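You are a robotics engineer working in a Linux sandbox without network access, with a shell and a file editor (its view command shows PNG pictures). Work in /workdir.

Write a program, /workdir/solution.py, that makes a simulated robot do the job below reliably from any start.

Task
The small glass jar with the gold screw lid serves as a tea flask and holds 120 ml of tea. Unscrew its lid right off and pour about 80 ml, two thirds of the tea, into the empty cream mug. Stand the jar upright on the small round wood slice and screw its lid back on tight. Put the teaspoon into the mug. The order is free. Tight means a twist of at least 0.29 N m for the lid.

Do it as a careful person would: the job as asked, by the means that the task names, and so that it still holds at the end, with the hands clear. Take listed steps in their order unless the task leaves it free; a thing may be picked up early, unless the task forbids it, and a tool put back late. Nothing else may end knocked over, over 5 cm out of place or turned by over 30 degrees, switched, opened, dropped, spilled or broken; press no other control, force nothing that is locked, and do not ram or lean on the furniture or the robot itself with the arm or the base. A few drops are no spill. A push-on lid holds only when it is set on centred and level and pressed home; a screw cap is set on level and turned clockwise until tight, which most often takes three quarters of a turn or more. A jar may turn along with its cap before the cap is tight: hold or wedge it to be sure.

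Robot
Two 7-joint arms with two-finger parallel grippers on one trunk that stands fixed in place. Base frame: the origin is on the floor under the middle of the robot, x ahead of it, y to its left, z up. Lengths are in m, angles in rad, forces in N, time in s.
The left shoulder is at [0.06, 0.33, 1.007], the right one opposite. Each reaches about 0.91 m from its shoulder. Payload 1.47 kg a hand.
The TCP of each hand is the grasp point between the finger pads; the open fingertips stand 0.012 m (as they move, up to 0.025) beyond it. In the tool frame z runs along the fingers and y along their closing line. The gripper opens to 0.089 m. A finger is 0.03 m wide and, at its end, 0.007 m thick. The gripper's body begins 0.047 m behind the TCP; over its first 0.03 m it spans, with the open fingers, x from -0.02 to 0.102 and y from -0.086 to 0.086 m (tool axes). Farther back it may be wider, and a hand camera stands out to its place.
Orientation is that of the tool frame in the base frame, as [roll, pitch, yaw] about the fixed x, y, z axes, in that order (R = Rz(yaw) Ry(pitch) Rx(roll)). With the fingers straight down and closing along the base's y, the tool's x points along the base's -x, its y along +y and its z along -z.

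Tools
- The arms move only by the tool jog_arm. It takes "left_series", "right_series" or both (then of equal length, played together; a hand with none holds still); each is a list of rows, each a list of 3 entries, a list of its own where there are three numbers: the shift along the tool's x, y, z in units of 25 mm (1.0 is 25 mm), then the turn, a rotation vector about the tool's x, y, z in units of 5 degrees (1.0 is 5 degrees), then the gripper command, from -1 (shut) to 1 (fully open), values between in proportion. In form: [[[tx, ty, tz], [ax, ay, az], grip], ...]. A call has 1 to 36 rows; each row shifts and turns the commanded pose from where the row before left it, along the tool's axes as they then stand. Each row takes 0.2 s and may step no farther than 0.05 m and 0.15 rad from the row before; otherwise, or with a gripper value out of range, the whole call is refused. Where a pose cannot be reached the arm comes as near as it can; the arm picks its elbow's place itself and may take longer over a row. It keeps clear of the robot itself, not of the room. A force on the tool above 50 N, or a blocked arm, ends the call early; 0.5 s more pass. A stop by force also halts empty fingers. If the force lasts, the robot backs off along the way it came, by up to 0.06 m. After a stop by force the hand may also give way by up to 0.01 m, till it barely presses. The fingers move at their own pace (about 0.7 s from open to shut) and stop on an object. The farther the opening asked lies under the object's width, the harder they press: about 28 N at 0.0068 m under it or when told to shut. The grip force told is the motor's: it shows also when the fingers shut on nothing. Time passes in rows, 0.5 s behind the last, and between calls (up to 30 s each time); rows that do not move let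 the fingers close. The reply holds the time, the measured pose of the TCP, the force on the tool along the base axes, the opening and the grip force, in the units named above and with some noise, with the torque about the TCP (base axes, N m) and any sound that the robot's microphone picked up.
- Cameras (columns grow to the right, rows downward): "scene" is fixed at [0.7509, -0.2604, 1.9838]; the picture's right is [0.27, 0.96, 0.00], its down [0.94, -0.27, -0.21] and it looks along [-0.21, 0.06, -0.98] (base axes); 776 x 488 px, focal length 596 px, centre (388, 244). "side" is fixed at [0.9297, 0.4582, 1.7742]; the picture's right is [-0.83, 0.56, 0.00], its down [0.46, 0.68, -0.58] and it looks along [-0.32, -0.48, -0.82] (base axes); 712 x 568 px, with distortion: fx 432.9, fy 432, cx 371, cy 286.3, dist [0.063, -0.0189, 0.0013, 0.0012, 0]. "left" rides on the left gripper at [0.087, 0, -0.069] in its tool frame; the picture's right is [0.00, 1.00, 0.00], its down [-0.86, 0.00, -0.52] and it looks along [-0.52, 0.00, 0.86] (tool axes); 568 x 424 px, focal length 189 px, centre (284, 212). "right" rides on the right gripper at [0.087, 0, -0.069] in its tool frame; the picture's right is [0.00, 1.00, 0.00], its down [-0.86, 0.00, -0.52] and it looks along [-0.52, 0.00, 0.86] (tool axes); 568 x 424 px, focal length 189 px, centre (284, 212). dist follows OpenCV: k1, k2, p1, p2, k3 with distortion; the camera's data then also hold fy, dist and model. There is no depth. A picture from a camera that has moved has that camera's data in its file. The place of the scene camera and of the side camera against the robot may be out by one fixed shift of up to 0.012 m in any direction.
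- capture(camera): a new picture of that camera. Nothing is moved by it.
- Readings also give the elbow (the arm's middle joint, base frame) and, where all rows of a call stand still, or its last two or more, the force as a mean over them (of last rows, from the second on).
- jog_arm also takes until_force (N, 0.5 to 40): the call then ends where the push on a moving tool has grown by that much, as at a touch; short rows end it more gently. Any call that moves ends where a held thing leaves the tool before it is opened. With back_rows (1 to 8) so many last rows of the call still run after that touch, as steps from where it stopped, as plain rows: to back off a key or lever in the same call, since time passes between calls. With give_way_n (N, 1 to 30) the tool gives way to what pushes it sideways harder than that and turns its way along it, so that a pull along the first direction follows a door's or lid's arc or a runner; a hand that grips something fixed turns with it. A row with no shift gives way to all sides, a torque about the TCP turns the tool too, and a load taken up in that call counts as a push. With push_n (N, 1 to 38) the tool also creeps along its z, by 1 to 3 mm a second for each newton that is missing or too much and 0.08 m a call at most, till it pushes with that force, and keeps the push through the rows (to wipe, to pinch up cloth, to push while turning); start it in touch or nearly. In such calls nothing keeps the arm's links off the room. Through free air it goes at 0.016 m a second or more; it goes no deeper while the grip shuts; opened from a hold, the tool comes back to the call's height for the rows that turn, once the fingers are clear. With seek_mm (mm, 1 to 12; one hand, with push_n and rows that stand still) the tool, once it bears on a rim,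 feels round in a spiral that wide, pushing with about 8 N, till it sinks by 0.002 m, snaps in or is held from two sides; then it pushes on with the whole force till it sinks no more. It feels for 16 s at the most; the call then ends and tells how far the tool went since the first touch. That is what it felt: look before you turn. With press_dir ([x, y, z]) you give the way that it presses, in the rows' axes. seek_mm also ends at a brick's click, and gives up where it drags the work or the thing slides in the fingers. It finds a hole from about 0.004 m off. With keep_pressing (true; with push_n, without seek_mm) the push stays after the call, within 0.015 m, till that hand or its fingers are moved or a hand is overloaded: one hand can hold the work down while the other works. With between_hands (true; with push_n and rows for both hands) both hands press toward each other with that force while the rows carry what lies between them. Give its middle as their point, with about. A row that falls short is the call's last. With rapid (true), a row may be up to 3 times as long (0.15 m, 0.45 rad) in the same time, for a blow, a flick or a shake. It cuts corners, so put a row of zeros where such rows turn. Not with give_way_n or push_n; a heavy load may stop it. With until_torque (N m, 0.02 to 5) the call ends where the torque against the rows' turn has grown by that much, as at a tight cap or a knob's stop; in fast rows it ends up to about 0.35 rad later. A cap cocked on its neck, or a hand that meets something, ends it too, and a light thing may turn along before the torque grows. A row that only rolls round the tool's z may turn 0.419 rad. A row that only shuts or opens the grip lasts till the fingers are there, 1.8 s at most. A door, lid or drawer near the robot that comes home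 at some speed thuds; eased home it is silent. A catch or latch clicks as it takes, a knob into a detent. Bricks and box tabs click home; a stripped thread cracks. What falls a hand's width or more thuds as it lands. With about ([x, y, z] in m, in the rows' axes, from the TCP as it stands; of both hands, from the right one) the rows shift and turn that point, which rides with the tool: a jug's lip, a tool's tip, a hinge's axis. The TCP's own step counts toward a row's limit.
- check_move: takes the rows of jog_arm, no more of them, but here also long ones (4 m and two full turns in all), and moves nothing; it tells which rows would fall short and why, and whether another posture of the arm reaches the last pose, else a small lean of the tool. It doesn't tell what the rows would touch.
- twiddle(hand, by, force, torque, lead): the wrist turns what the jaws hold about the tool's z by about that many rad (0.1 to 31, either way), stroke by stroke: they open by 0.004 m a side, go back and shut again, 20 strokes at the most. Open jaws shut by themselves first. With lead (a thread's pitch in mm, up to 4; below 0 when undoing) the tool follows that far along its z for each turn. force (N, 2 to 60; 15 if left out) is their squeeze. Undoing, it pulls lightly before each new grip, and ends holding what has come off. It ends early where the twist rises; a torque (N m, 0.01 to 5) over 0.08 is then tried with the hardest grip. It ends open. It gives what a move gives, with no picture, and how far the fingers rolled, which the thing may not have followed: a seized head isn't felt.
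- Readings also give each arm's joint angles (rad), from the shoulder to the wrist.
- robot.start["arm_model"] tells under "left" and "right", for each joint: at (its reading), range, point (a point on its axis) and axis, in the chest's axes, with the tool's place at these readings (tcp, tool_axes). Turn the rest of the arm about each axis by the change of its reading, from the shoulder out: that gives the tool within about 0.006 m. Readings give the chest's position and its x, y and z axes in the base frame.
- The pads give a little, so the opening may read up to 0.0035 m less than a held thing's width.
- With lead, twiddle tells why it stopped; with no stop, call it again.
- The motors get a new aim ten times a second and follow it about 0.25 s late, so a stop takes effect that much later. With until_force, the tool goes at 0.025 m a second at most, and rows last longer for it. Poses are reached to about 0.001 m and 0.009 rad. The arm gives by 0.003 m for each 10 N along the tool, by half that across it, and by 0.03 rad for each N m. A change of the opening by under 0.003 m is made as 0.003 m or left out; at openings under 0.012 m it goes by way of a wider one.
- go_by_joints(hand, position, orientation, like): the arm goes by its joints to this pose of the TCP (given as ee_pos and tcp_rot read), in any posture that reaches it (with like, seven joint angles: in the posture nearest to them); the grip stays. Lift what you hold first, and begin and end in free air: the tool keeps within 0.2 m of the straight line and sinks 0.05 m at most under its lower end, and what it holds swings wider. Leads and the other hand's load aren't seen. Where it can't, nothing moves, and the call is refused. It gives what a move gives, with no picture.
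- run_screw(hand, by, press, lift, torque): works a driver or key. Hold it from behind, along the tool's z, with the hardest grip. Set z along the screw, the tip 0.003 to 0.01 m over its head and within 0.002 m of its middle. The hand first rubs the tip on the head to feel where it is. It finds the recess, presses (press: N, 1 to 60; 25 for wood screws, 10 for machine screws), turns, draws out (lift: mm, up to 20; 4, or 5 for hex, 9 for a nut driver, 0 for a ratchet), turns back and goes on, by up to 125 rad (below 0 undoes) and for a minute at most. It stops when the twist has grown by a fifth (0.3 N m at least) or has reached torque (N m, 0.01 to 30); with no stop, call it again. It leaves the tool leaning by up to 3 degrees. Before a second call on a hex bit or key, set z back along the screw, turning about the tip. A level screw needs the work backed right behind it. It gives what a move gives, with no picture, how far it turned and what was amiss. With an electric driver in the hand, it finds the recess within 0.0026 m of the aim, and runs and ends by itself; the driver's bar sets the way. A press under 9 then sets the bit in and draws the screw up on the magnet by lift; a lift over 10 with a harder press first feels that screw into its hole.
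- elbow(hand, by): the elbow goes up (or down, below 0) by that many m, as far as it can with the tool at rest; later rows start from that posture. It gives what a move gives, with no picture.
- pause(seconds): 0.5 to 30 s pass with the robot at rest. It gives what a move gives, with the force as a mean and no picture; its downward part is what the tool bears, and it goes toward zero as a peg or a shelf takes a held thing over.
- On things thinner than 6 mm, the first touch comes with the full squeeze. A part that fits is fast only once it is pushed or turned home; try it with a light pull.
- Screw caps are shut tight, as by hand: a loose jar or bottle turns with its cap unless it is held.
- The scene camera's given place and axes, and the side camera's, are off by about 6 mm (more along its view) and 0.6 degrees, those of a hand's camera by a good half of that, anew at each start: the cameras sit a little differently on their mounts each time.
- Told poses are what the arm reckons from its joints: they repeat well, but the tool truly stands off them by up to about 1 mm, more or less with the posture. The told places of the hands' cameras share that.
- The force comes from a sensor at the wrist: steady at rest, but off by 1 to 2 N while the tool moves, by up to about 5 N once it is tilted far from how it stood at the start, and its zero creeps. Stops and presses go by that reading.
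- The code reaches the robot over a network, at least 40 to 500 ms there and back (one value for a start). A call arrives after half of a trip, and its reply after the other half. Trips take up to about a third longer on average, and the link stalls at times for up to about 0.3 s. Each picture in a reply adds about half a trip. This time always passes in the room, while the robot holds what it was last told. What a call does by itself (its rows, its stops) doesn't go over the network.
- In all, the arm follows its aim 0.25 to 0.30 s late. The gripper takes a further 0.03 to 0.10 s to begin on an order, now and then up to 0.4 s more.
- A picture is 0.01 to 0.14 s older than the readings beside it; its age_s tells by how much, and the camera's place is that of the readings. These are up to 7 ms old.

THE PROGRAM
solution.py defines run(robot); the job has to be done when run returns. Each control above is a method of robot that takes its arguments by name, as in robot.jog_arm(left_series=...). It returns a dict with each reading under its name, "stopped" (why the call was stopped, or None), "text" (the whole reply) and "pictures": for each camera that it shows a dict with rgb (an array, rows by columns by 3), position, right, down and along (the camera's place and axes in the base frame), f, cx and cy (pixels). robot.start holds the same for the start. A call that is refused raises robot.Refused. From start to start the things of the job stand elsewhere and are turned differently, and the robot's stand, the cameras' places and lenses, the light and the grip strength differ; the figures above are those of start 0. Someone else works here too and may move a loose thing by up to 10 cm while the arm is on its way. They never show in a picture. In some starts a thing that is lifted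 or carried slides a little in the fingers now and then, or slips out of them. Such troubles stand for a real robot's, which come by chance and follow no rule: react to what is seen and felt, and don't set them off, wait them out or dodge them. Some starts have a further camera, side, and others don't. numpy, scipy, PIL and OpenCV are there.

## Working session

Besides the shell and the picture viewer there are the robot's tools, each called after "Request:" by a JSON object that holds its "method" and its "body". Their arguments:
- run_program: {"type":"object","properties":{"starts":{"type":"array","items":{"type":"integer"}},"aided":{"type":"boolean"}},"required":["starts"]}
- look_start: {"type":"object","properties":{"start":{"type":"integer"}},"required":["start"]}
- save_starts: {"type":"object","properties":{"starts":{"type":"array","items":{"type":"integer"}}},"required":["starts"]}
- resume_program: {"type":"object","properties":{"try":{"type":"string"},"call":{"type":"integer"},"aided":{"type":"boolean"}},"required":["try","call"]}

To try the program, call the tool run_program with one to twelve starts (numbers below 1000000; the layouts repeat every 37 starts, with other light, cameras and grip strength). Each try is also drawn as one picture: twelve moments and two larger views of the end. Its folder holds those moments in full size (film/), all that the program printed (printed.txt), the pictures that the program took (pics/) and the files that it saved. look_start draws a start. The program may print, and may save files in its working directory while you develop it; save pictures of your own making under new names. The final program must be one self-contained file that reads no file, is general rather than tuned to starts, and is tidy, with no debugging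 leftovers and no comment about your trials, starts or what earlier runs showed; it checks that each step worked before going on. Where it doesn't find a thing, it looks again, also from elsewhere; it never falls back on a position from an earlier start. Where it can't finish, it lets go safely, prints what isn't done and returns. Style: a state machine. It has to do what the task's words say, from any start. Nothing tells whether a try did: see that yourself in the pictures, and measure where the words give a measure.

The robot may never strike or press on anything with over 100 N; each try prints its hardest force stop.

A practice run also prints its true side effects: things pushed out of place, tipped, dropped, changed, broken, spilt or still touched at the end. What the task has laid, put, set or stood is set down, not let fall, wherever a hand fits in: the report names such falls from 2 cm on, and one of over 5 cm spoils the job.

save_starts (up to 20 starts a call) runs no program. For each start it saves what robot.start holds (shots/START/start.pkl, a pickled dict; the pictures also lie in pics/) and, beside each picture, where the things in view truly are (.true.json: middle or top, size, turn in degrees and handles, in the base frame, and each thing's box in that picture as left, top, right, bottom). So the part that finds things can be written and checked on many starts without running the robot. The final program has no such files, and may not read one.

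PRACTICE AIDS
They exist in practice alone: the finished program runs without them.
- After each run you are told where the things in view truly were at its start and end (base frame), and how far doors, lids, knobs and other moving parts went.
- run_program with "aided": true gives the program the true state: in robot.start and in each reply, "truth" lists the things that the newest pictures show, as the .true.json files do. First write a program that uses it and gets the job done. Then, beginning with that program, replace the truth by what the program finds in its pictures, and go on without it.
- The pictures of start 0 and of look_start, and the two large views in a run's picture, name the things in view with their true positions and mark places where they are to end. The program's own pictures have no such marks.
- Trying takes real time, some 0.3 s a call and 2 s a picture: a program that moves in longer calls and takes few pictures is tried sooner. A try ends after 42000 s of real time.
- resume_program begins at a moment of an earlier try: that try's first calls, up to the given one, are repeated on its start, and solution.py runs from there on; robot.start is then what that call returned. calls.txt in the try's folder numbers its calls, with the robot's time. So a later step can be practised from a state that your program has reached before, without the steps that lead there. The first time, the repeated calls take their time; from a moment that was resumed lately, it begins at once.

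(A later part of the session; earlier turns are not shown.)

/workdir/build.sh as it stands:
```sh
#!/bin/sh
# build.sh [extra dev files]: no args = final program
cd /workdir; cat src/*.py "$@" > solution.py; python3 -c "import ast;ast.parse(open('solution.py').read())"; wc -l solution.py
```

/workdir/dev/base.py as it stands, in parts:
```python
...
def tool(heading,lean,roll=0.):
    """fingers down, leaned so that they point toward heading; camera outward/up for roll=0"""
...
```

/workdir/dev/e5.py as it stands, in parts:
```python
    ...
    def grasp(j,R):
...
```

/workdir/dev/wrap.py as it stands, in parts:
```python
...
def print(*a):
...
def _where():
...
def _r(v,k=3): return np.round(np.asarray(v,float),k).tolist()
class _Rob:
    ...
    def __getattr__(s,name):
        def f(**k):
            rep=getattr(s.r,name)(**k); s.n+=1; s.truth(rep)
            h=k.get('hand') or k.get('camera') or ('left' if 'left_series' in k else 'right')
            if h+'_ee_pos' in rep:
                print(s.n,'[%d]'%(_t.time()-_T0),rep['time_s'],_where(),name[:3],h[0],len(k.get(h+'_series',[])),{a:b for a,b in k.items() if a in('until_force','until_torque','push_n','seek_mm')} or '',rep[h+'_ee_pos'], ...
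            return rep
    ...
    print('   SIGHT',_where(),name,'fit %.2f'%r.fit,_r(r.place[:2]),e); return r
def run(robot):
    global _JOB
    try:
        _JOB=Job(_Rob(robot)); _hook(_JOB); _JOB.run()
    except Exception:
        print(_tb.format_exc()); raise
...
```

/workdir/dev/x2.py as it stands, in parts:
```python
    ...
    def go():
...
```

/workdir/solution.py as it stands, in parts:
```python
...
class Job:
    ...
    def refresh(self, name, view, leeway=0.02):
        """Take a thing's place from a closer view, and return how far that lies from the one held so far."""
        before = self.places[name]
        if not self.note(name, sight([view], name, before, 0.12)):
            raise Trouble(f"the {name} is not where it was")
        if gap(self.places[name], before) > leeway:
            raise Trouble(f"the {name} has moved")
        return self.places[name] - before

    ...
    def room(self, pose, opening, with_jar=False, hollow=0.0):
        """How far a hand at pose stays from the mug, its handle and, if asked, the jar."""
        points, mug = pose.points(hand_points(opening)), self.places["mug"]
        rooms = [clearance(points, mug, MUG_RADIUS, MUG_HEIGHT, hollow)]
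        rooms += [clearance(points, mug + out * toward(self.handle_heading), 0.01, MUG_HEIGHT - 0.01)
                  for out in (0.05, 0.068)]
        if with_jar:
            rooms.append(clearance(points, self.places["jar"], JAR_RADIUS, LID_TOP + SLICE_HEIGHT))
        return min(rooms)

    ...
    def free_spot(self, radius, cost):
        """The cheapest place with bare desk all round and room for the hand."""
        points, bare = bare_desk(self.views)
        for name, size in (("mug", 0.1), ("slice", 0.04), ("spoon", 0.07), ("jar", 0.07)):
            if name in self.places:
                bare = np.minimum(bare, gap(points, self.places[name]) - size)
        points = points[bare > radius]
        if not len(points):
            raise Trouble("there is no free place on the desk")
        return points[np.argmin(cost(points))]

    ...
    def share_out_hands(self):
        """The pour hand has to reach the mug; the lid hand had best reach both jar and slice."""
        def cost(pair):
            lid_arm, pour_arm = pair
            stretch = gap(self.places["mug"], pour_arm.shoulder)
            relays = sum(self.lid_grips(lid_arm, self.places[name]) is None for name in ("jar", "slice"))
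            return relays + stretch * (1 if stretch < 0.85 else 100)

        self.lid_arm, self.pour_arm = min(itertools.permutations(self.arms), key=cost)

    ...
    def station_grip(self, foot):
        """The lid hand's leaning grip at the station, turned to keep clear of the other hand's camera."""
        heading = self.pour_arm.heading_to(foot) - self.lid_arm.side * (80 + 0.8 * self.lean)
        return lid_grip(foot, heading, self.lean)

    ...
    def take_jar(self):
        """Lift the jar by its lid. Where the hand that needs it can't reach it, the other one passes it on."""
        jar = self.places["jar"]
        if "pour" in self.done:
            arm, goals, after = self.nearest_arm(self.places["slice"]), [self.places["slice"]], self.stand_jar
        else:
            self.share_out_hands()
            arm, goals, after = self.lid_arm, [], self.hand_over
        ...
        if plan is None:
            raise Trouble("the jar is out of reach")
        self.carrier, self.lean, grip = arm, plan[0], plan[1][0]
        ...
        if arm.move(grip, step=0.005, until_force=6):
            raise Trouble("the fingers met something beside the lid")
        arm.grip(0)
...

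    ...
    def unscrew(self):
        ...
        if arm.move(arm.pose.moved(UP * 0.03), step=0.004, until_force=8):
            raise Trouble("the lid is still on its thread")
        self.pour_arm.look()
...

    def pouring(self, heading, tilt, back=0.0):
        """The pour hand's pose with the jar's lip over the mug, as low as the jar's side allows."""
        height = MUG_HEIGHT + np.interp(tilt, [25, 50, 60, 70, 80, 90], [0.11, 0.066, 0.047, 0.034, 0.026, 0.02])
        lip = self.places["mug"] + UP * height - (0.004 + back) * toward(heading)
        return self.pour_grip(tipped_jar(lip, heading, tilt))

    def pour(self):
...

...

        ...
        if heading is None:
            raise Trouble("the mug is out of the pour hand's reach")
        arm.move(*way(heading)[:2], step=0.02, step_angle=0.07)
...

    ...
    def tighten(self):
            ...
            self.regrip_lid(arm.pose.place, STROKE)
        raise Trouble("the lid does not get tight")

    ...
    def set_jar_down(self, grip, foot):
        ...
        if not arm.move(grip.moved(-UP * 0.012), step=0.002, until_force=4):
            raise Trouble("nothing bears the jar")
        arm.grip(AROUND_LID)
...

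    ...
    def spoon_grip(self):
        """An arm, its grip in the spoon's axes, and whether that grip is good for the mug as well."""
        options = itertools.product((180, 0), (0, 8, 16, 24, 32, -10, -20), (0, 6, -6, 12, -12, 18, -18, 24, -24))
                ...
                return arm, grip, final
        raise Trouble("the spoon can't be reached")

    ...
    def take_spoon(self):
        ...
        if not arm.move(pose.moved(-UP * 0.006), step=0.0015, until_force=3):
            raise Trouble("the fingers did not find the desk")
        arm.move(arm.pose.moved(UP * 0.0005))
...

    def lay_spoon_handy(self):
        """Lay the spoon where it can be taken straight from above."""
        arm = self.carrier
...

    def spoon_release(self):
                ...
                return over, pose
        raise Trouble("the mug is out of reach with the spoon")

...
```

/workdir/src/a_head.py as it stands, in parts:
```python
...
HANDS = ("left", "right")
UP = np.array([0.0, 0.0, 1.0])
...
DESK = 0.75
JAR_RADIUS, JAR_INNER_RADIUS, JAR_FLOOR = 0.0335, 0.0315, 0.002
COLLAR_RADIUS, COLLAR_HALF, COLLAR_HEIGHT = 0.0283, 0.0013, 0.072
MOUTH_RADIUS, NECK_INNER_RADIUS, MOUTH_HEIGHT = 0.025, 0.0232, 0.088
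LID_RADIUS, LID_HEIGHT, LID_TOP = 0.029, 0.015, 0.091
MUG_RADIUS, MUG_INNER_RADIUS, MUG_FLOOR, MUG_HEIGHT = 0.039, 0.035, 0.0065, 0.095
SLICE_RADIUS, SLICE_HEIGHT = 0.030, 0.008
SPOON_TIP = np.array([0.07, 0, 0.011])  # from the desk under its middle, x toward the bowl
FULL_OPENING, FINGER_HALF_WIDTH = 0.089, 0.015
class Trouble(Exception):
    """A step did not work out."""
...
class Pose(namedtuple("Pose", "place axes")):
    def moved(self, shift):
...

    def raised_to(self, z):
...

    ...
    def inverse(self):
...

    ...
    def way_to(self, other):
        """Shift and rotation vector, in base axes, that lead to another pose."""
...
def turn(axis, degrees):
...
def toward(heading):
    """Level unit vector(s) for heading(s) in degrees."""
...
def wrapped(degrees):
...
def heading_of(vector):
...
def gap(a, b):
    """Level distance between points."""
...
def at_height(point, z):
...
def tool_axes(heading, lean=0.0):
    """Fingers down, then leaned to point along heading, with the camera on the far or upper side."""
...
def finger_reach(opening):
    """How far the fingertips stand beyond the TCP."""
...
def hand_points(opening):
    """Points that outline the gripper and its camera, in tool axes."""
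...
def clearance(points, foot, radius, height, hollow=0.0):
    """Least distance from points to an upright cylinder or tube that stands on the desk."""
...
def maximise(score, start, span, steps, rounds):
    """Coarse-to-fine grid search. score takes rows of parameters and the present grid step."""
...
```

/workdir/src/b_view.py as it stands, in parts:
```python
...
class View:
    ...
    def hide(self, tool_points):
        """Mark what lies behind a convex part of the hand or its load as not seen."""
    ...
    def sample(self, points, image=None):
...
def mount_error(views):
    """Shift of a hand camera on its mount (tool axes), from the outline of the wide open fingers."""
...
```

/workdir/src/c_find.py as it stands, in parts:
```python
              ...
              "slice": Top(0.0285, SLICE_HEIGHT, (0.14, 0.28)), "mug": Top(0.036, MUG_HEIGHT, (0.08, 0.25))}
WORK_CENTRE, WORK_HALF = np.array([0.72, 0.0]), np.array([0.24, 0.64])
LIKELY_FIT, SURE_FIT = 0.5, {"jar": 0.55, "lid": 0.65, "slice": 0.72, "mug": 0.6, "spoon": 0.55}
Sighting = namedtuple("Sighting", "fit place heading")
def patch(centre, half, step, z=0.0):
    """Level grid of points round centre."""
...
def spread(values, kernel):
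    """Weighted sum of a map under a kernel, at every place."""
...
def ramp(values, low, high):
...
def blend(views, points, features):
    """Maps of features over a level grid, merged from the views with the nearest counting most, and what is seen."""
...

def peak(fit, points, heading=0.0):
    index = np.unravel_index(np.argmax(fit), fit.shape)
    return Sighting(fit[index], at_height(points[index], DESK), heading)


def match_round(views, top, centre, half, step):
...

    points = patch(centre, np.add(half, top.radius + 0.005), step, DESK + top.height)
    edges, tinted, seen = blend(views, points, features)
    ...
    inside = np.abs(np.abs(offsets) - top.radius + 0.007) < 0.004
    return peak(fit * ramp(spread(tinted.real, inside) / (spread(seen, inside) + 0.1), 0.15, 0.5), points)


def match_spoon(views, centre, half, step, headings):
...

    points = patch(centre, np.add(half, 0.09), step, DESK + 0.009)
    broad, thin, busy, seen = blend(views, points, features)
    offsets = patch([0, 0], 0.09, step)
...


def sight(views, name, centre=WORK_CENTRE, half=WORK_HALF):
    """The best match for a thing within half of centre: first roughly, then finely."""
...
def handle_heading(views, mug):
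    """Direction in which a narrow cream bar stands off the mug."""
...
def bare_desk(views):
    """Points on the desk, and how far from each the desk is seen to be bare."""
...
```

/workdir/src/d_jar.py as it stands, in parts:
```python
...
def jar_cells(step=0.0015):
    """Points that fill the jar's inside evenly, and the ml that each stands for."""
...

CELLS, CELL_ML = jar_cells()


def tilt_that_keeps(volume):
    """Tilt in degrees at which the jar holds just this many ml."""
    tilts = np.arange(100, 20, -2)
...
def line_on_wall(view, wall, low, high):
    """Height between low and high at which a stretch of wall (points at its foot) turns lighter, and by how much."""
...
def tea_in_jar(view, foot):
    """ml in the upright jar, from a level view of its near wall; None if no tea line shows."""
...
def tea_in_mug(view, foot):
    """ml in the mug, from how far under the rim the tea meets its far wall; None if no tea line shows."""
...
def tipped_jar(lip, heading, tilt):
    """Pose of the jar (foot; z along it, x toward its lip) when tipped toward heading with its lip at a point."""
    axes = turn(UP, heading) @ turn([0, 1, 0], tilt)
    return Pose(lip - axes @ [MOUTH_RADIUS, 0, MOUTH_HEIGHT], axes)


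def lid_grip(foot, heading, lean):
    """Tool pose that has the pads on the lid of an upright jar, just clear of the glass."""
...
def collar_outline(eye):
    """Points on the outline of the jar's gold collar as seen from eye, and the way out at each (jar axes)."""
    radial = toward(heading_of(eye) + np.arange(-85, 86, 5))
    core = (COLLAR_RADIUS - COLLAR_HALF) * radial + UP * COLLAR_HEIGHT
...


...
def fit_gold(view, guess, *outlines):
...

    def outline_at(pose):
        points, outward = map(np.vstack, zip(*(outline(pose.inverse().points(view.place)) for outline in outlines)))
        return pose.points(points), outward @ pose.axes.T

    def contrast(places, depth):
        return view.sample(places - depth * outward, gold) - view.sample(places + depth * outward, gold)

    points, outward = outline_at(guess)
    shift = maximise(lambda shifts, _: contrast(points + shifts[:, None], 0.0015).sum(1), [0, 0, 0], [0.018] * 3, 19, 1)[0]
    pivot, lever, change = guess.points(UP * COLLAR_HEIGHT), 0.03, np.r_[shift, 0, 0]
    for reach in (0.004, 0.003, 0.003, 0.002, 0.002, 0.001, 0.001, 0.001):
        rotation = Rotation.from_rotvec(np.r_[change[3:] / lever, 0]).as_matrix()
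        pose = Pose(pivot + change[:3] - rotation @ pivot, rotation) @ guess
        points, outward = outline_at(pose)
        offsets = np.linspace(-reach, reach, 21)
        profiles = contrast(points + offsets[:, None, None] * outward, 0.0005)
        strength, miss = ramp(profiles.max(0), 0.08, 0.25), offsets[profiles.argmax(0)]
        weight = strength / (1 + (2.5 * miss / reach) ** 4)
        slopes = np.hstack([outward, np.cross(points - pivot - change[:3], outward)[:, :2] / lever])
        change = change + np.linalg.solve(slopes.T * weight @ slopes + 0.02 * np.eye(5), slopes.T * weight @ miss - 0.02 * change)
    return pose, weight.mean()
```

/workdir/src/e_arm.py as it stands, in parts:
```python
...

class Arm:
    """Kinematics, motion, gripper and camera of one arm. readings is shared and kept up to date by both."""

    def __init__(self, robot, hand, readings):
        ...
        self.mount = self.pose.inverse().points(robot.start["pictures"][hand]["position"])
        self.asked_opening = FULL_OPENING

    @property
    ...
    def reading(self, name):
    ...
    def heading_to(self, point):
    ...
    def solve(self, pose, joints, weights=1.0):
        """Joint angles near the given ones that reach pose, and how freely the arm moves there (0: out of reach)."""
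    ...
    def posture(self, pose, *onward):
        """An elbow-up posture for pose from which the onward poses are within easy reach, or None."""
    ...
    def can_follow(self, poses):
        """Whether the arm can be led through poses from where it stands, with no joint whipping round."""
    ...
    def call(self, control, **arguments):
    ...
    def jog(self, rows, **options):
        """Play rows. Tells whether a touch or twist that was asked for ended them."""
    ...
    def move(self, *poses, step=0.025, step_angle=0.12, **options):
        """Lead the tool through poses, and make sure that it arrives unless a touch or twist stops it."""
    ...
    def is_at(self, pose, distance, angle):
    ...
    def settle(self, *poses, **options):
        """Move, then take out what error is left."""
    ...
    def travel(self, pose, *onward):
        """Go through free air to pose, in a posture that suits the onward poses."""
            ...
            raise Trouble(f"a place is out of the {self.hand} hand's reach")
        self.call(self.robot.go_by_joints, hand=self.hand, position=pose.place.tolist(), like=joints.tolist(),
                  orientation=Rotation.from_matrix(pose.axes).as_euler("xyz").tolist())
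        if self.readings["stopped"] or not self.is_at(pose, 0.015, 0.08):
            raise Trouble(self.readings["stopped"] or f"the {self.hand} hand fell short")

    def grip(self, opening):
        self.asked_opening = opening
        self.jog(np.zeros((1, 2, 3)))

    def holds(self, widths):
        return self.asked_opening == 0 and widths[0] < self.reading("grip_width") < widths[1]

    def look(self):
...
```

```bash
cd /workdir; cp -r src /tmp/src_old; python3 - <<'E'
s=open('src/a_head.py').read()
s=s.replace("0.0283, 0.0013, 0.072","0.0283, 0.0015, 0.072")
open('src/a_head.py','w').write(s)

s=open('src/d_jar.py').read()
s=s.replace("np.arange(-85, 86, 5)","np.arange(-100, 101, 5)")
a=s.index("    def outline_at(pose)")
s=s[:a]+'''    def outline_at(pose):
        return map(np.vstack, zip(*(outline(pose.inverse().points(view.place)) for outline in outlines)))

    def contrast(pose, places, depth):
        inner, outer = (view.sample(pose.points(places + way * outward), gold) for way in (-depth, depth))
        return inner - outer

    points, outward = outline_at(guess)
    shift, _ = maximise(lambda shifts, _: contrast(guess, points + shifts[:, None], 0.0015).sum(1),
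                        [0, 0, 0], [0.018] * 3, 19, 1)
    pivot, lever, stiffness, change = UP * COLLAR_HEIGHT, 0.03, 0.02, np.r_[shift, 0, 0]
    for reach in (0.004, 0.003, 0.003, 0.002, 0.002, 0.001, 0.001, 0.001):
        rotation = Rotation.from_rotvec(np.r_[change[3:] / lever, 0]).as_matrix()
        found = guess @ Pose(pivot + change[:3] - rotation @ pivot, rotation)
        points, outward = outline_at(found)
        offsets = np.linspace(-reach, reach, 21)
        profiles = contrast(found, points + offsets[:, None, None] * outward, 0.0005)
        miss = offsets[profiles.argmax(0)]
        weight = ramp(profiles.max(0), 0.08, 0.25) / (1 + (2.5 * miss / reach) ** 4)
        slopes = np.hstack([outward, np.cross(points - pivot, outward)[:, :2] / lever])
        change = change + np.linalg.solve(slopes.T * weight @ slopes + stiffness * np.eye(5),
                                          slopes.T * weight @ miss - stiffness * change)
    return found, weight.mean()


'''
s=s.replace("    return Pose(lip - axes @ [MOUTH_RADIUS, 0, MOUTH_HEIGHT], axes)","    return Pose(lip - axes @ LIP, axes)")
s=s.replace("CELLS, CELL_ML = jar_cells()\n","""CELLS, CELL_ML = jar_cells()
LIP = np.array([MOUTH_RADIUS, 0, MOUTH_HEIGHT])
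JAR_HULL = np.vstack([radius * toward(np.arange(0, 360, 20)) + UP * height
                      for radius, height in ((0.037, -0.003), (0.036, 0.06), (0.029, LID_TOP))])
""")
open('src/d_jar.py','w').write(s)

s=open('src/c_find.py').read()
s=s.replace("np.array([0.72, 0.0]), np.array([0.24, 0.64])","np.array([0.72, 0.0, DESK]), np.array([0.24, 0.64])")
s=s.replace('''LIKELY_FIT, SURE_FIT = 0.5, {"jar": 0.55, "lid": 0.65, "slice": 0.72, "mug": 0.6, "spoon": 0.55}''','''LIKELY_FIT, SURE_FIT = 0.45, {"jar": 0.56, "lid": 0.62, "slice": 0.72, "mug": 0.62, "spoon": 0.62}''')
s=s.replace('''def peak(fit, points, heading=0.0):
    index = np.unravel_index(np.argmax(fit), fit.shape)
    return Sighting(fit[index], at_height(points[index], DESK), heading)''','''def peak(fit, feet, heading=0.0):
    index = np.unravel_index(np.argmax(fit), fit.shape)
    return Sighting(fit[index], feet[index], heading)''')
s=s.replace("step, DESK + top.height)","step, centre[2] + top.height)")
s=s.replace("    return peak(fit * ramp(spread(tinted.real, inside) / (spread(seen, inside) + 0.1), 0.15, 0.5), points)","    fit *= ramp(spread(tinted.real, inside) / (spread(seen, inside) + 0.1), 0.15, 0.5)\n    return peak(fit, points - UP * top.height)")
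s=s.replace("    points = patch(centre, np.add(half, 0.09), step, DESK + 0.009)\n    broad, thin, busy, seen = blend(views, points, features)","    points = patch(centre, np.add(half, 0.09), step, DESK)\n    broad, thin, busy, seen = blend(views, points + UP * 0.009, features)")
open('src/c_find.py','w').write(s)

s=open('src/e_arm.py').read()
s=s.replace("        self.asked_opening = FULL_OPENING\n","        self.asked_opening, self.load = FULL_OPENING, None\n")
s=s.replace('''        self.call(self.robot.go_by_joints, hand=self.hand, position=pose.place.tolist(), like=joints.tolist(),
                  orientation=Rotation.from_matrix(pose.axes).as_euler("xyz").tolist())
''','''        try:
            self.call(self.robot.go_by_joints, hand=self.hand, position=pose.place.tolist(), like=joints.tolist(),
                      orientation=Rotation.from_matrix(pose.axes).as_euler("xyz").tolist())
        except self.robot.Refused:
            if not self.can_follow([pose]):
                raise
            self.move(pose)
''')
s=s.replace('''    def holds(self, widths):
        return self.asked_opening == 0 and widths[0] < self.reading("grip_width") < widths[1]
''','''    def grasp(self, load):
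        self.grip(0)
        self.load = load
        self.check_load()

    @property
    def holding(self):
        """The load, while the fingers are still shut on something of its width."""
        narrowest, widest = LOAD_WIDTHS.get(self.load, (0, 0))
        return self.load if self.asked_opening == 0 and narrowest < self.reading("grip_width") < widest else None

    def check_load(self):
        if not self.holding:
            raise Trouble(f"the {self.load} is not in the {self.hand} hand")
''')
s=s.replace('''class Arm:''','''# The jar held by its lid is "jar"; held by its body it is "glass".
LOAD_WIDTHS = {"jar": (0.045, 0.0615), "lid": (0.045, 0.0615), "glass": (0.06, 0.071), "spoon": (0.0008, 0.03)}


class Arm:''')
open('src/e_arm.py','w').write(s)
E
cat > src/f_job.py <<'E'
# ---------------------------------------------------------------- the job

GOALS = {"pour": "pouring two thirds of the tea into the mug", "close": "screwing the lid back on tight",
         "stand": "standing the jar on the wood slice", "spoon": "putting the teaspoon into the mug"}
TRIES = 6  # troubles after which a goal is given up
TEA, SERVING, SERVING_MARGIN = 120.0, 80.0, 6.0  # ml
TEA_LAG = 9.0  # ml more than the tilt alone keeps back are still in the jar when the stream has thinned out
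STATION = np.array([0.68, 0.18, 0.93])  # the jar's foot while both hands work on it; y is toward the lid hand
BODY_GRIP_HEIGHT, BODY_GRIP_LEAN, CARRYING_TILT = 0.026, 96, 25
LIFT = 0.14  # carries the jar over the mug
TRAVEL_HEIGHT = 0.96
STROKE = 155  # degrees that the lid hand can roll either way
SNUG_TWIST, TIGHT_TWIST = 0.2, 0.5  # N m
GOLD_FIT = 0.25
AROUND_LID, AROUND_SPOON = 0.076, 0.022  # openings
HEADING_OFFSETS = np.array([0, 20, -20, 40, -40, 60, -60, 80, -80])
LOOKOUTS = [[(0.56, 0.15), (0.56, 0.42)], [(0.70, 0.13), (0.72, 0.33), (0.66, 0.55), (0.45, 0.36)]]


class Places(dict):
    def __missing__(self, name):
        raise Trouble(f"the {name} has not been found")


class Job:
    """Each state is a method that returns the next state. A state that meets trouble leads to recover."""

    def __init__(self, robot):
        readings = dict(robot.start)
        self.robot, self.arms = robot, [Arm(robot, hand, readings) for hand in HANDS]
        self.lid_arm, self.pour_arm = self.arms
        self.places, self.views = Places(), []
        self.spoon_heading = self.handle_heading = self.pour_heading = self.lean = 0.0
        self.jar_in_hand = self.grip_on_lid = self.spoon_in_hand = None
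        self.tea, self.pours, self.lid_off = TEA, 0, False
        self.goal, self.done, self.troubles = "pour", {"close"}, Counter()

    @property
    def carrier(self):
        return next((arm for arm in (self.lid_arm, self.pour_arm) if arm.holding), None)

    # ------------------------------------------------------------ looking

    def nearest_arm(self, point):
        return min(self.arms, key=lambda arm: gap(point, arm.shoulder))

    @staticmethod
    def go_to_lookout(arm, spot=LOOKOUTS[0][-1]):
        arm.travel(Pose(np.array([spot[0], arm.side * spot[1], 1.0]), tool_axes(0, 35)))

    @staticmethod
    def look_down_at(arm, point):
        heading = arm.heading_to(point)
        reach = np.clip(gap(point, arm.shoulder) - 0.085, 0.4, 0.8)
        place = at_height(arm.shoulder + reach * toward(heading), TRAVEL_HEIGHT)
        arm.travel(Pose(place, tool_axes(heading, 30 if reach < 0.7 else 37)))
        return arm.look()

    def note(self, name, sighting):
        self.places[name] = sighting.place
        if name == "spoon":
            self.spoon_heading = sighting.heading

    def refresh(self, name, view, leeway=0.02):
        """Take a thing's place from a closer view, and return how far that lies from the one held so far."""
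        before = self.places[name]
        sighting = sight([view], name, before, 0.12)
        if sighting.fit < (LIKELY_FIT if gap(sighting.place, before) < 0.012 else SURE_FIT[name]):
            raise Trouble(f"the {name} is not where it was")
        self.note(name, sighting)
        if gap(sighting.place, before) > leeway:
            raise Trouble(f"the {name} has moved")
        return sighting.place - before

    def check_still_covered(self, name, view):
        """A thing that should be hidden under the jar must not show anywhere else."""
        sighting = sight([view], name, self.places[name], 0.12)
        if sighting.fit > SURE_FIT[name] and gap(sighting.place, self.places[name]) > 0.012:
            self.note(name, sighting)
            raise Trouble(f"the {name} has moved")

    def search(self, names, arms):
        """Look over the desk, from more places if need be, and go nearer to doubtful matches."""
        self.views, missing = [], list(names)
        for spots in LOOKOUTS:
            for arm, spot in itertools.product(arms, spots):
                self.go_to_lookout(arm, spot)
                self.views.append(arm.look())
            for name in list(missing):
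                sighting = sight(self.views, name)
                if LIKELY_FIT < sighting.fit < SURE_FIT[name] + 0.08:
                    arm = min(arms, key=lambda each: gap(sighting.place, each.shoulder))
                    self.views.append(self.look_down_at(arm, sighting.place))
                    self.go_to_lookout(arm)
                    sighting = sight(self.views[-1:], name, sighting.place, 0.05)
                if sighting.fit > SURE_FIT[name]:
                    self.note(name, sighting)
                    missing.remove(name)
            if not missing:
                break
        for name in missing:
            self.places.pop(name, None)

    def see_gold(self, guess, *outlines):
        """The pour hand's view with the jar blanked out, and the pose that the jar's gold parts show in it."""
        view = self.pour_arm.look()
        pose, fit = fit_gold(view, guess, *outlines)
        if fit < GOLD_FIT:
            raise Trouble("the jar is not to be seen between the hands")
        view.hide((view.tool.inverse() @ pose).points(JAR_HULL))
        return view, pose

    def watch_jar(self):
        """See how the jar sits in the pour hand, where it may have slid."""
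        outlines = [collar_outline] if self.lid_off else [collar_outline, lid_outline]
        view, jar = self.see_gold(self.held_jar(), *outlines)
        self.jar_in_hand = self.pour_arm.pose.inverse() @ jar
        return view

    def look_past_jar(self):
        view = self.carrier.look()
        view.hide(lid_grip(np.zeros(3), 0, self.lean).inverse().points(JAR_HULL))
        return view

    # ------------------------------------------------------------ planning

    def room(self, pose, opening, with_jar=False, hollow=0.0):
        """How far a hand at pose stays from the mug, its handle and, if asked, the jar."""
        points, mug = pose.points(hand_points(opening)), self.places["mug"]
        rooms = [clearance(points, mug, MUG_RADIUS, MUG_HEIGHT, hollow)]
        rooms += [clearance(points, mug + out * toward(self.handle_heading), 0.01, MUG_HEIGHT - 0.01)
                  for out in (0.05, 0.068)]
        if with_jar and "jar" in self.places:
            rooms.append(clearance(points, self.places["jar"], JAR_RADIUS, LID_TOP + SLICE_HEIGHT))
        return min(rooms)

    def lid_grips(self, arm, *feet):
        """The least lean that serves for the jar at all these places, and the grip at each; None if there is none."""
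        def grip_at(foot, lean, room):
            grips = (lid_grip(foot, heading, lean) for heading in arm.heading_to(foot) + HEADING_OFFSETS)
            return next((grip for grip in grips if self.room(grip, AROUND_LID) > room
                         and arm.posture(grip.moved(UP * LIFT), grip) is not None), None)

        for room, lean in itertools.product((0.015, 0.005), range(0, 51, 5)):
            grips = [grip_at(foot, lean, room) for foot in feet]
            if all(grips):
                return lean, grips
        return None

    def carrying_grip(self, foot):
        """The grip for the carried jar at foot, with the lean that it is held at; None if there is none."""
        arm = self.carrier
        grips = [lid_grip(foot, heading, self.lean) for heading in arm.heading_to(foot) + HEADING_OFFSETS]
        return next((grip for room, grip in itertools.product((0.015, 0.004), grips)
                     if self.room(grip, AROUND_LID) > room and arm.can_follow([grip.moved(UP * LIFT), grip])), None)

    def free_spot(self, radius, cost):
        """The cheapest place with bare desk all round and room for the hand."""
        points, bare = bare_desk(self.views)
        for name, size in (("mug", 0.1), ("slice", 0.04), ("spoon", 0.07), ("jar", 0.07)):
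            if name in self.places:
                bare = np.minimum(bare, gap(points, self.places[name]) - size)
        points = points[bare > radius]
        if not len(points):
            raise Trouble("there is no free place on the desk")
        return points[np.argmin(cost(points))]

    def spot_for_both(self):
        return self.free_spot(0.055, lambda points: np.maximum(*(gap(points, arm.shoulder) for arm in self.arms)))

    def share_out_hands(self):
        """The pour hand has to reach the mug; the lid hand had best reach both jar and slice."""
        def cost(pair):
            lid_arm, pour_arm = pair
            stretch = gap(self.places["mug"], pour_arm.shoulder)
            feet = [self.places[name] for name in ("jar", "slice") if name in self.places]
            relays = sum(self.lid_grips(lid_arm, foot) is None for foot in feet)
            return relays + stretch * (1 if stretch < 0.85 else 100)

        self.lid_arm, self.pour_arm = min(itertools.permutations(self.arms), key=cost)

    def station(self, tilt=0.0):
        foot = STATION * [1, self.lid_arm.side, 1]
        return Pose(foot, turn(UP, self.pour_arm.heading_to(foot)) @ turn([0, 1, 0], tilt))

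    def station_grip(self, foot):
        """The lid hand's leaning grip at the station, turned to keep clear of the other hand's camera."""
        heading = self.pour_arm.heading_to(foot) - self.lid_arm.side * (80 + 0.8 * self.lean)
        return lid_grip(foot, heading, self.lean)

    def body_grip(self, back=0.0):
        """The pour hand's grip at the station, or a pose short of it. Far back it points down, to spare the wrist."""
        rise, lean = (0.02, 68) if back > 0.1 else (0, BODY_GRIP_LEAN)
        return self.station() @ Pose(np.array([-back, 0, BODY_GRIP_HEIGHT + rise]), tool_axes(0, lean))

    def held_jar(self):
        return self.pour_arm.pose @ self.jar_in_hand

    def pour_grip(self, jar):
        return jar @ self.jar_in_hand.inverse()

    def pouring(self, tilt, back=0.0):
        """The pour hand's pose with the jar's lip over the mug, as low as the jar's side allows.

        The first trickle clings to the glass, so the lip starts beyond the mug's middle.
        """
        height = MUG_HEIGHT + np.interp(tilt, [25, 50, 60, 70, 80, 90], [0.11, 0.068, 0.05, 0.037, 0.028, 0.021])
        beyond = np.interp(tilt, [66, 78], [0.01, 0.001]) - back
        lip = self.places["mug"] + UP * height + beyond * toward(self.pour_heading)
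        return self.pour_grip(tipped_jar(lip, self.pour_heading, tilt))

    @staticmethod
    def above(arm, pose):
        """Clear over a pose near the desk; drawn in where the arm is near the end of its reach."""
        drawn_in = np.clip(gap(pose.place, arm.shoulder) - 0.65, 0, 0.035)
        return pose.raised_to(TRAVEL_HEIGHT - 0.02).moved(-drawn_in * toward(arm.heading_to(pose.place)))

    # ------------------------------------------------------------ states: getting the jar

    def calibrate(self):
        for arm in self.arms:
            arm.grip(FULL_OPENING)
            views = [arm.look()]
            self.go_to_lookout(arm)
            arm.mount = arm.mount + mount_error(views + [arm.look()])
        return self.survey

    def survey(self):
        slice_before = self.places.get("slice")
        self.search(["mug", "jar", "spoon"] + ["slice"] * ("stand" not in self.done), self.arms)
        wood = self.places.get("slice", slice_before)
        if wood is not None and "jar" in self.places and gap(self.places["jar"], wood) < SLICE_RADIUS:
            self.places.update(slice=wood, jar=self.places["jar"] + UP * SLICE_HEIGHT)
        else:
            self.done.discard("stand")
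        arm = self.nearest_arm(self.places["mug"])
        view = self.look_down_at(arm, self.places["mug"])
        self.go_to_lookout(arm)
        self.refresh("mug", view)
        self.handle_heading = handle_heading(self.views + [view, view], self.places["mug"])
        return self.decide

    def take_jar(self):
        """Lift the jar by its lid. Where the hand that needs it can't reach it, the other one passes it on."""
        jar = self.places["jar"]
        if self.goal == "stand":
            arm, onward = self.nearest_arm(self.places["slice"]), [self.places["slice"]]
        else:
            self.share_out_hands()
            arm, onward = self.lid_arm, []
        plan, after = self.lid_grips(arm, jar, *onward), self.decide
        if plan is None:
            arm = self.nearest_arm(jar)
            plan, after = self.lid_grips(arm, jar, self.spot_for_both()), self.pass_jar_on
        if plan is None:
            raise Trouble("the jar is out of reach")
        self.lean, grip = plan[0], plan[1][0]
        arm.travel(grip.moved(UP * LIFT), grip)
        grip = grip.moved(self.refresh("jar", arm.look()))
        arm.move(grip.moved(UP * 0.03))
        grip = grip.moved(self.refresh("jar", arm.look(), 0.012))
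        arm.grip(AROUND_LID)
        if arm.move(grip.moved(UP * 0.02), grip, step=0.005, until_force=6):
            raise Trouble("the fingers met something beside the lid")
        arm.grasp("jar")
        arm.move(grip.moved(UP * LIFT), step=0.015)
        arm.check_load()
        del self.places["jar"]
        return after

    def hand_over(self):
        """Show the jar to the pour hand's camera at the level of the tea, then pass it into that hand."""
        arm, station = self.pour_arm, self.station()
        shown = station.moved(UP * 0.055)
        self.lid_arm.settle(self.station_grip(shown.place))
        arm.travel(self.body_grip(0.12))
        arm.move(self.body_grip(0.07), self.body_grip(0.045))
        view, jar = self.see_gold(shown, collar_outline, lid_outline)
        ray = jar.points(UP * COLLAR_HEIGHT) - view.place
        foot = view.place + ray * gap(shown.place, view.place) / gap(ray, 0) - UP * COLLAR_HEIGHT
        self.tea = tea_in_jar(view, foot) or TEA
        slide = shown.inverse().points(jar.points(UP * BODY_GRIP_HEIGHT) - UP * BODY_GRIP_HEIGHT)
        self.lid_arm.settle(self.station_grip(station.points(slide * [0, -1, -1])))
        arm.settle(self.body_grip(), step=0.015)
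        arm.grasp("glass")
        self.jar_in_hand = arm.pose.inverse() @ station
        return self.unscrew

    # ------------------------------------------------------------ states: the lid

    def roll_of(self, pose):
        """Degrees by which the lid hand is turned anticlockwise from the middle of its range."""
        return wrapped(heading_of(pose.axes[:, 1]) + 90 - self.lid_arm.heading_to(pose.place))

    def rolled(self, place, roll):
        """Poses that take the lid hand upright to place and round to roll, the way that its wrist can go."""
        now = self.lid_arm.pose
        stages = zip(np.linspace(now.place, place, 4), np.linspace(self.roll_of(now), roll, 4))
        return [Pose(at, tool_axes(self.lid_arm.heading_to(at) + angle)) for at, angle in stages][1:]

    def release_lid(self, roll):
        """Let go of the lid and turn to a new roll over it."""
        arm = self.lid_arm
        over = self.held_jar().points(UP * LID_TOP) + UP * 0.032
        arm.grip(FULL_OPENING)
        arm.move(arm.pose.raised_to(over[2]))
        arm.move(*self.rolled(over, roll), step_angle=0.14)

    def grip_lid(self, lid):
        """Take the lid squarely from above. Its pose is that of a jar that it would be tight on."""
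        arm = self.lid_arm
        heading = heading_of((lid.inverse() @ arm.pose).axes[:, 0])
        self.grip_on_lid = lid_grip(UP * 0.002, heading, 0)
        grip = lid @ self.grip_on_lid
        arm.settle(grip.moved(UP * 0.015), grip, step=0.01)
        arm.grasp("lid")

    def level_jar(self):
        self.watch_jar()
        self.pour_arm.settle(self.pour_grip(self.station()))

    def pull_at_lid(self):
        """A light pull: a lid that is not on its thread comes off."""
        arm, seat = self.lid_arm, self.lid_arm.pose
        self.lid_off = True
        self.lid_off = not arm.move(seat.moved(UP * 0.03), step=0.003, until_force=7)

    def unscrew(self):
        arm = self.lid_arm
        self.release_lid(-STROKE)
        self.level_jar()
        self.grip_lid(self.held_jar())
        self.done.discard("close")
        arm.move(*self.rolled(arm.pose.place + UP * 0.003, STROKE), step_angle=0.14)
        seat = self.pour_arm.pose.inverse() @ arm.pose
        self.pull_at_lid()
        if not self.lid_off:
            raise Trouble("the lid is still on its thread")
        arm.check_load()
        self.watch_jar()
        self.grip_on_lid = self.jar_in_hand.inverse() @ seat
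        return self.decide

    def park_lid_hand(self):
        arm = self.lid_arm
        arm.move(Pose(self.station().place + [0, 0.24 * arm.side, 0.13], arm.pose.axes))

    def set_lid_on(self):
        arm = self.lid_arm
        self.return_to_station()
        self.level_jar()
        seat = self.held_jar() @ self.grip_on_lid
        arm.move(*self.rolled(seat.place + UP * 0.03, self.roll_of(seat)), seat.moved(UP * 0.03))
        arm.settle(seat.moved(UP * 0.02))
        arm.move(seat.moved(-UP * 0.015), step=0.002, until_force=4)
        if (self.held_jar() @ self.grip_on_lid).way_to(arm.pose)[0][2] > 0.005:
            arm.jog(np.zeros((3, 2, 3)), push_n=6, seek_mm=6)
        self.lid_off = False
        return self.tighten

    def twist(self, degrees, pace, torque):
        """Turn the lid clockwise under a light push. Tells whether the twist rose to torque."""
        rows = [np.radians([[0, 0, 0], [0, 0, pace]])] * int(degrees / pace)
        present = max(-self.lid_arm.reading("wrist_torque")[2], 0)
        return self.lid_arm.jog(rows, push_n=5, until_torque=max(torque - present, 0.1))

    def tighten(self):
        tight = False
        for _ in range(3):
            self.release_lid(STROKE)
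            jar = self.held_jar()
            lid = self.see_gold(jar, collar_outline, lid_outline)[1]
            self.grip_lid(lid)
            if np.linalg.norm(lid.points(UP * LID_TOP) - jar.points(UP * LID_TOP)) > 0.007:
                break
            tight = self.twist(2 * STROKE - 10, 5, SNUG_TWIST) and self.twist(30, 1.5, TIGHT_TWIST)
            if tight:
                break
        self.pull_at_lid()
        if self.lid_off or not tight:
            raise Trouble("the lid has not caught its thread" if self.lid_off else "the lid does not get tight")
        self.done.add("close")
        return self.decide

    def fetch_lid(self):
        """Find a lid that has slipped away: back on the jar, or on the desk."""
        arm = self.lid_arm
        arm.grip(FULL_OPENING)
        self.park_lid_hand()
        self.return_to_station()
        if fit_gold(self.pour_arm.look(), self.held_jar(), lid_outline)[1] > 2 * GOLD_FIT:
            self.lid_off = False
            return self.decide
        aside = at_height(self.pour_arm.shoulder + [0.7, 0, 0], 1.0)
        self.pour_arm.move(self.pour_grip(tipped_jar(aside, 0, CARRYING_TILT)), step=0.02, step_angle=0.07)
        self.search(["lid"], [arm])
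        sunk = UP * (LID_TOP - LID_HEIGHT)
        plan = self.lid_grips(arm, self.places["lid"] - sunk)
        if plan is None:
            raise Trouble("the lid is out of reach")
        self.lean, grip = plan[0], plan[1][0]
        arm.travel(self.above(arm, grip), grip)
        grip = grip.moved(self.refresh("lid", arm.look()))
        arm.asked_opening = AROUND_LID
        arm.settle(grip.moved(UP * 0.03))
        arm.move(grip.moved(UP * 0.003), step=0.003, until_force=4)
        arm.grasp("lid")
        arm.move(self.above(arm, grip), step=0.015)
        self.go_to_lookout(arm)
        self.grip_on_lid = self.station().inverse() @ self.station_grip(self.station().place + UP * 0.005)
        self.park_lid_hand()
        return self.decide

    # ------------------------------------------------------------ states: the tea

    def lift_open_jar(self):
        """Bring the jar to its carrying tilt, clear over the mug."""
        jar = self.held_jar()
        lip = np.maximum(jar.points(LIP), [-1, -1, TRAVEL_HEIGHT])
        carried = tipped_jar(lip, heading_of(jar.axes[:, 1]) - 90, CARRYING_TILT)
        self.pour_arm.move(self.pour_grip(carried), step=0.02, step_angle=0.08)

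    def return_to_station(self):
        if gap(self.held_jar().place, self.station().place) > 0.03:
            self.lift_open_jar()
            self.pour_arm.move(self.pour_grip(self.station(CARRYING_TILT)), step=0.02, step_angle=0.07)
        self.pour_arm.move(self.pour_grip(self.station()), step_angle=0.08)

    def approach_mug(self):
        arm, back = self.pour_arm, 0.1 + 0.02 * self.troubles["pour"]
        self.park_lid_hand()
        self.lift_open_jar()
        for self.pour_heading in arm.heading_to(self.places["mug"]) + 0.75 * HEADING_OFFSETS:
            way = [self.pouring(CARRYING_TILT, back), self.pouring(42, back), self.pouring(50), self.pouring(88)]
            if arm.can_follow(way + way[::-1] + [self.pour_grip(self.station(CARRYING_TILT))]):
                arm.move(*way[:2], step=0.02, step_angle=0.07)
                self.refresh("mug", self.watch_jar())
                return self.pour
        raise Trouble("the mug is out of the pour hand's reach")

    def pour(self):
        """Tip the jar as far as leaves a third in it, then gauge the tea in the mug; pour again if it is short."""
        arm, serving = self.pour_arm, (SERVING + self.tea * SERVING / TEA) / 2
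        brink = tilt_that_keeps(self.tea) - 12
        steepest = tilt_that_keeps(self.tea - serving - TEA_LAG - 3 * min(self.pours, 2))
        arm.settle(self.pouring(brink), step=0.012, step_angle=0.05)
        self.check_still_covered("mug", self.watch_jar())
        tilts = np.r_[np.linspace(brink, steepest - 9, 5), steepest - np.array([6, 3] + [0] * 16),
                      np.arange(steepest - 8, 50, -8)]
        self.pours += 1
        arm.move(*map(self.pouring, tilts), step=0.04, step_angle=0.145)
        arm.move(self.pouring(58, 0.088), step=0.02)
        view = self.watch_jar()
        self.refresh("mug", view)
        poured = tea_in_mug(view, self.places["mug"]) or 0
        print(f"The mug holds about {poured:.0f} ml of the jar's {self.tea:.0f} ml.")
        if poured < serving - SERVING_MARGIN and self.pours < 3:
            return self.pour
        if abs(poured - serving) < 2 * SERVING_MARGIN:
            self.done.add("pour")
        else:
            self.troubles["pour"] = TRIES
        return self.decide

    # ------------------------------------------------------------ states: putting the jar down

    def take_back(self):
        """Pass the jar back to the lid hand, leaning as its next place needs."""
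        arm = self.lid_arm
        plan = self.lid_grips(arm, self.places["slice"]) if "slice" in self.places else None
        self.lean = (plan or self.lid_grips(arm, self.spot_for_both()) or [0])[0]
        self.return_to_station()
        self.release_lid(0)
        self.level_jar()
        grip = self.station_grip(self.held_jar().place)
        arm.move(grip.moved(UP * 0.025), step_angle=0.14)
        arm.settle(grip, step=0.01)
        arm.grasp("jar")
        self.withdraw(self.pour_arm)
        return self.decide

    def set_jar_down(self, grip, foot):
        """Lower the jar till it stands, let go, and see that it stands at foot."""
        arm = self.carrier
        if not arm.move(grip.moved(-UP * 0.02), step=0.002, until_force=4):
            raise Trouble("nothing bears the jar")
        arm.grip(AROUND_LID)
        self.places["jar"] = foot
        arm.move(grip.moved(UP * (LIFT - SLICE_HEIGHT)))
        arm.grip(FULL_OPENING)
        view = self.look_down_at(arm, foot)
        self.go_to_lookout(arm)
        self.refresh("jar", view, 0.012)
        return view

    def pass_jar_on(self):
        foot = self.spot_for_both()
        grip = self.carrying_grip(foot)
        if grip is None:
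            return self.let_go
        self.carrier.move(grip.moved(UP * LIFT), grip.moved(UP * 0.025))
        self.set_jar_down(grip, foot)
        return self.decide

    def stand_jar(self):
        arm = self.carrier
        grip = self.carrying_grip(self.places["slice"]) if "slice" in self.places else None
        if grip is None:
            return self.pass_jar_on
        back = 0.1 + 0.02 * self.troubles["stand"]
        arm.move(grip.moved(UP * LIFT - back * np.cross(UP, grip.axes[:, 1])))
        grip = grip.moved(self.refresh("slice", self.look_past_jar()))
        arm.settle(grip.moved(UP * LIFT), grip.moved(UP * (SLICE_HEIGHT + 0.025)))
        self.check_still_covered("slice", self.look_past_jar())
        view = self.set_jar_down(grip.moved(UP * SLICE_HEIGHT), self.places["slice"] + UP * SLICE_HEIGHT)
        view.hide(view.tool.inverse().points(self.places["jar"] + JAR_HULL))
        self.check_still_covered("slice", view)
        self.done.add("stand")
        return self.decide

    # ------------------------------------------------------------ states: the spoon

    def spoon_pose(self):
        return Pose(self.places["spoon"], turn(UP, self.spoon_heading))

    def spoon_grip(self):
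        """An arm, its grip in the spoon's axes, and whether that grip is good for the mug as well."""
        options = itertools.product((180, 0), (0, 8, 16, 24, 32, -10, -20), (0, 6, -6, 12, -12, 18, -18, 24, -24))
        options = sorted(options, key=lambda o: 100 * (o[0] == 0 or abs(o[2]) > 6) + abs(o[1]) + 3 * abs(o[2]))
        arm = self.nearest_arm(self.places["spoon"])
        for heading, lean, roll in options:
            final = heading == 180 and abs(roll) <= 6
            axes = turn([1, 0, 0], roll) @ tool_axes(heading, lean)
            lowest = FINGER_HALF_WIDTH * abs(axes[2, 0]) + 0.01 * abs(axes[2, 1])
            grip = Pose([-0.021 if final else -0.005, 0, lowest] - finger_reach(AROUND_SPOON) * axes[:, 2], axes)
            pose = self.spoon_pose() @ grip
            if (self.room(pose, AROUND_SPOON, with_jar=True) > 0.006
                    and arm.posture(self.above(arm, pose), pose.moved(UP * 0.05), pose) is not None):
                return arm, grip, final
        raise Trouble("the spoon can't be reached")

    def take_spoon(self):
        arm, grip, final = self.spoon_grip()
        pose = self.spoon_pose() @ grip
        arm.travel(self.above(arm, pose), pose)
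        self.refresh("spoon", arm.look())
        pose = self.spoon_pose() @ grip
        arm.asked_opening = AROUND_SPOON
        arm.settle(pose.moved(UP * 0.05), pose.moved(UP * 0.02))
        if not arm.move(pose.moved(-UP * 0.006), step=0.0015, until_force=3):
            raise Trouble("the fingers did not find the desk")
        arm.move(arm.pose.moved(UP * 0.0005))
        arm.grasp("spoon")
        self.spoon_in_hand = grip.inverse()
        arm.move(pose.moved(UP * 0.05), self.above(arm, pose), step=0.015)
        arm.check_load()
        del self.places["spoon"]
        return self.put_spoon_in if final else self.lay_spoon_handy

    def lay_spoon_handy(self):
        """Lay the spoon where it can be taken straight from above."""
        arm = self.carrier
        spot = self.free_spot(0.08, lambda points: gap(points, arm.shoulder))
        poses = (Pose(spot, turn(UP, heading)) @ self.spoon_in_hand.inverse()
                 for heading in self.spoon_heading + 2 * HEADING_OFFSETS)
        pose = next((pose for pose in poses if self.room(pose, AROUND_SPOON, with_jar=True) > 0.01
                     and arm.posture(self.above(arm, pose), pose) is not None), None)
        if pose is None:
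            return self.let_go
        arm.travel(self.above(arm, pose), pose)
        arm.move(pose.moved(UP * 0.05), pose.moved(UP * 0.02))
        arm.move(pose.moved(-UP * 0.004), step=0.002, until_force=3)
        self.withdraw(arm)
        return self.survey

    def spoon_release(self):
        """The tool pose that has the spoon deepest in the mug, slanting as it will lean, and a pose over it."""
        arm, mug = self.carrier, self.places["mug"]
        options = itertools.product(np.arange(0.006, 0.04, 0.003), (0, 25, -25, 50, -50), (26, 21, 16))
        for drop, off, slant in options:
            heading = arm.heading_to(mug) + off
            axes = turn(UP, heading + 180) @ turn([0, 1, 0], 90 - slant)
            tip = mug - 0.022 * toward(heading) + UP * (MUG_FLOOR + drop)
            pose = Pose(tip - axes @ SPOON_TIP, axes) @ self.spoon_in_hand.inverse()
            over = pose.moved(UP * (MUG_HEIGHT + 0.03) + 0.015 * toward(heading))
            if self.room(pose, 0.014, True, MUG_INNER_RADIUS) > 0.004 and arm.posture(over, pose) is not None:
                return pose, over
        raise Trouble("the mug is out of reach with the spoon")

    def put_spoon_in(self):
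        arm = self.carrier
        self.refresh("mug", self.look_down_at(arm, self.places["mug"]), 0.15)
        pose, over = self.spoon_release()
        arm.travel(over, pose)
        arm.check_load()
        if arm.move(pose, step=0.005, until_force=3) and not arm.is_at(pose, 0.025, 0.1):
            raise Trouble("the spoon met something on its way into the mug")
        arm.grip(0.018)
        out = -0.04 * pose.axes[:, 2]
        arm.move(arm.pose.moved(out + UP * 0.01), over.moved(out), step=0.01)
        arm.grip(FULL_OPENING)
        view = self.look_down_at(arm, self.places["mug"])
        self.go_to_lookout(arm)
        if spoon_in_mug(view, self.places["mug"]) < 0.7:
            raise Trouble("the spoon is not to be seen in the mug")
        self.done.add("spoon")
        return self.decide

    # ------------------------------------------------------------ states: choosing, recovering and ending

    def withdraw(self, arm):
        """Open a hand, take it clear of what is near, and park it."""
        pose = arm.pose
        if pose.place[2] < TRAVEL_HEIGHT - 0.04:
            arm.grip(min(float(arm.reading("grip_width")) + 0.016, FULL_OPENING))
            arm.move(pose.moved(UP * 0.04), self.above(arm, pose))
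        arm.grip(FULL_OPENING)
        if pose.axes[2, 2] > -0.2:
            arm.move(self.body_grip(0.07), self.body_grip(0.12))
        self.go_to_lookout(arm)

    def let_go(self):
        """Set down on a free place what a hand can't take any further."""
        arm = self.carrier
        spot = self.free_spot(0.05, lambda points: gap(points, arm.shoulder))
        lean = np.degrees(np.arccos(-arm.pose.axes[2, 2]))
        over = Pose(at_height(spot, 0.99), tool_axes(arm.heading_to(spot), min(lean, 72)))
        arm.move(over, step=0.02, step_angle=0.08)
        if not arm.move(over.raised_to(DESK), step=0.005, until_force=4):
            raise Trouble(f"nothing bears the {arm.load}")
        self.withdraw(arm)
        return self.decide if self.carrier or not self.goal else self.survey

    def recover(self):
        """Get the hands into free air; with both of them empty, look at everything anew."""
        if self.pour_arm.holding == "glass":
            return self.decide
        for arm in (self.pour_arm, self.lid_arm):
            if not arm.holding:
                self.withdraw(arm)
            elif arm.pose.place[2] < TRAVEL_HEIGHT - 0.04:
                arm.move(arm.pose.moved(UP * 0.04), self.above(arm, arm.pose).raised_to(0.985))
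        return self.decide if self.carrier else self.survey

    def next_step(self):
        """The state that leads on toward the present goal from what the hands hold, or None if there is none."""
        held = self.carrier and self.carrier.holding
        if self.pour_arm.holding == "glass" and self.goal != "spoon":
            if self.goal == "stand":
                return self.let_go if self.lid_off and held == "lid" else self.take_back
            if self.lid_off and held != "lid" and self.troubles[self.goal] < TRIES - 2:
                return self.fetch_lid
            if self.goal == "pour":
                return self.approach_mug if self.lid_off else self.unscrew
            if self.lid_off:
                return self.set_lid_on if held == "lid" else None
            return self.tighten
        if self.goal == "spoon":
            return {None: self.take_spoon, "spoon": self.lay_spoon_handy}.get(held, self.let_go)
        if held == "jar":
            if self.goal == "stand":
                return self.stand_jar
            return self.hand_over if self.carrier is self.lid_arm else self.pass_jar_on
        return self.take_jar if "close" in self.done else None

    def decide(self):
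        for self.goal in GOALS:
            if self.goal not in self.done and self.troubles[self.goal] < TRIES and self.next_step():
                return self.next_step()
        self.goal = None
        return self.let_go if self.carrier else None

    def run(self):
        state = self.calibrate
        while state and self.troubles[None] < TRIES:
            try:
                state = state()
            except (Trouble, self.robot.Refused) as trouble:
                print(f"Trouble in {state.__name__}: {trouble}")
                self.troubles[self.goal] += 1
                state = self.recover if self.troubles[self.goal] <= TRIES else self.decide
        undone = [text for goal, text in GOALS.items() if goal not in self.done]
        print(f"Not done: {'; '.join(undone)}." if undone else "The job is done.")


def run(robot):
    Job(robot).run()
E
python3 - <<'E'
s=open('/workdir/dev/wrap.py').read()
s=s.replace("def run(robot):","""_fg=fit_gold
def fit_gold(view,guess,*o):
    p,f=_fg(view,guess,*o); d=guess.inverse()@p; t=_TR.get('button jar')
    print('   SIGHT gold',_where(),len(o),'fit %.2f'%f,'d',_r((d.points(UP*0.08)-UP*0.08)*1000,1),_r(np.degrees(d.axes[:2,2]),1),'err %s'%_r((p.points(UP*0.044)-t['centre'])*1000,1) if t else ''); return p,f
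_sm=spoon_in_mug
def spoon_in_mug(v,m):
    r=_sm(v,m); print('   SIGHT spoon_in_mug %.2f'%r); return r
def run(robot):""")
open('/workdir/dev/wrap.py','w').write(s)
E
cat > dev/after.py <<'E'
_wd=Job.withdraw
def _withdraw(self,arm):
    if arm.holding=='glass' and self.lid_arm.holding=='jar':
        arm.grip(FULL_OPENING); arm.move(self.body_grip(0.045)); p=self.lid_arm.pose
        self.lid_arm.settle(p.moved(UP*0.055)); shown=self.station().moved(UP*0.055)
        view=arm.look(); jar,f=fit_gold(view,shown,collar_outline,lid_outline); ray=jar.points(UP*COLLAR_HEIGHT)-view.place
        foot=view.place+ray*gap(shown.place,view.place)/gap(ray,0)-UP*COLLAR_HEIGHT
        l=line_on_wall(view,foot+JAR_INNER_RADIUS*toward(heading_of(view.place-foot)+np.arange(-40,41,4)),0.009,0.025)[0]
        print('LEFT IN JAR %.0f'%(3117*(l-JAR_FLOOR))); self.lid_arm.move(p)
    _wd(self,arm)
Job.withdraw=_withdraw
E
python3 -m pyflakes --version; ./build.sh dev/wrap.py dev/after.py
```

```text
1387 solution.py
python3.13: No module named pyflakes
```

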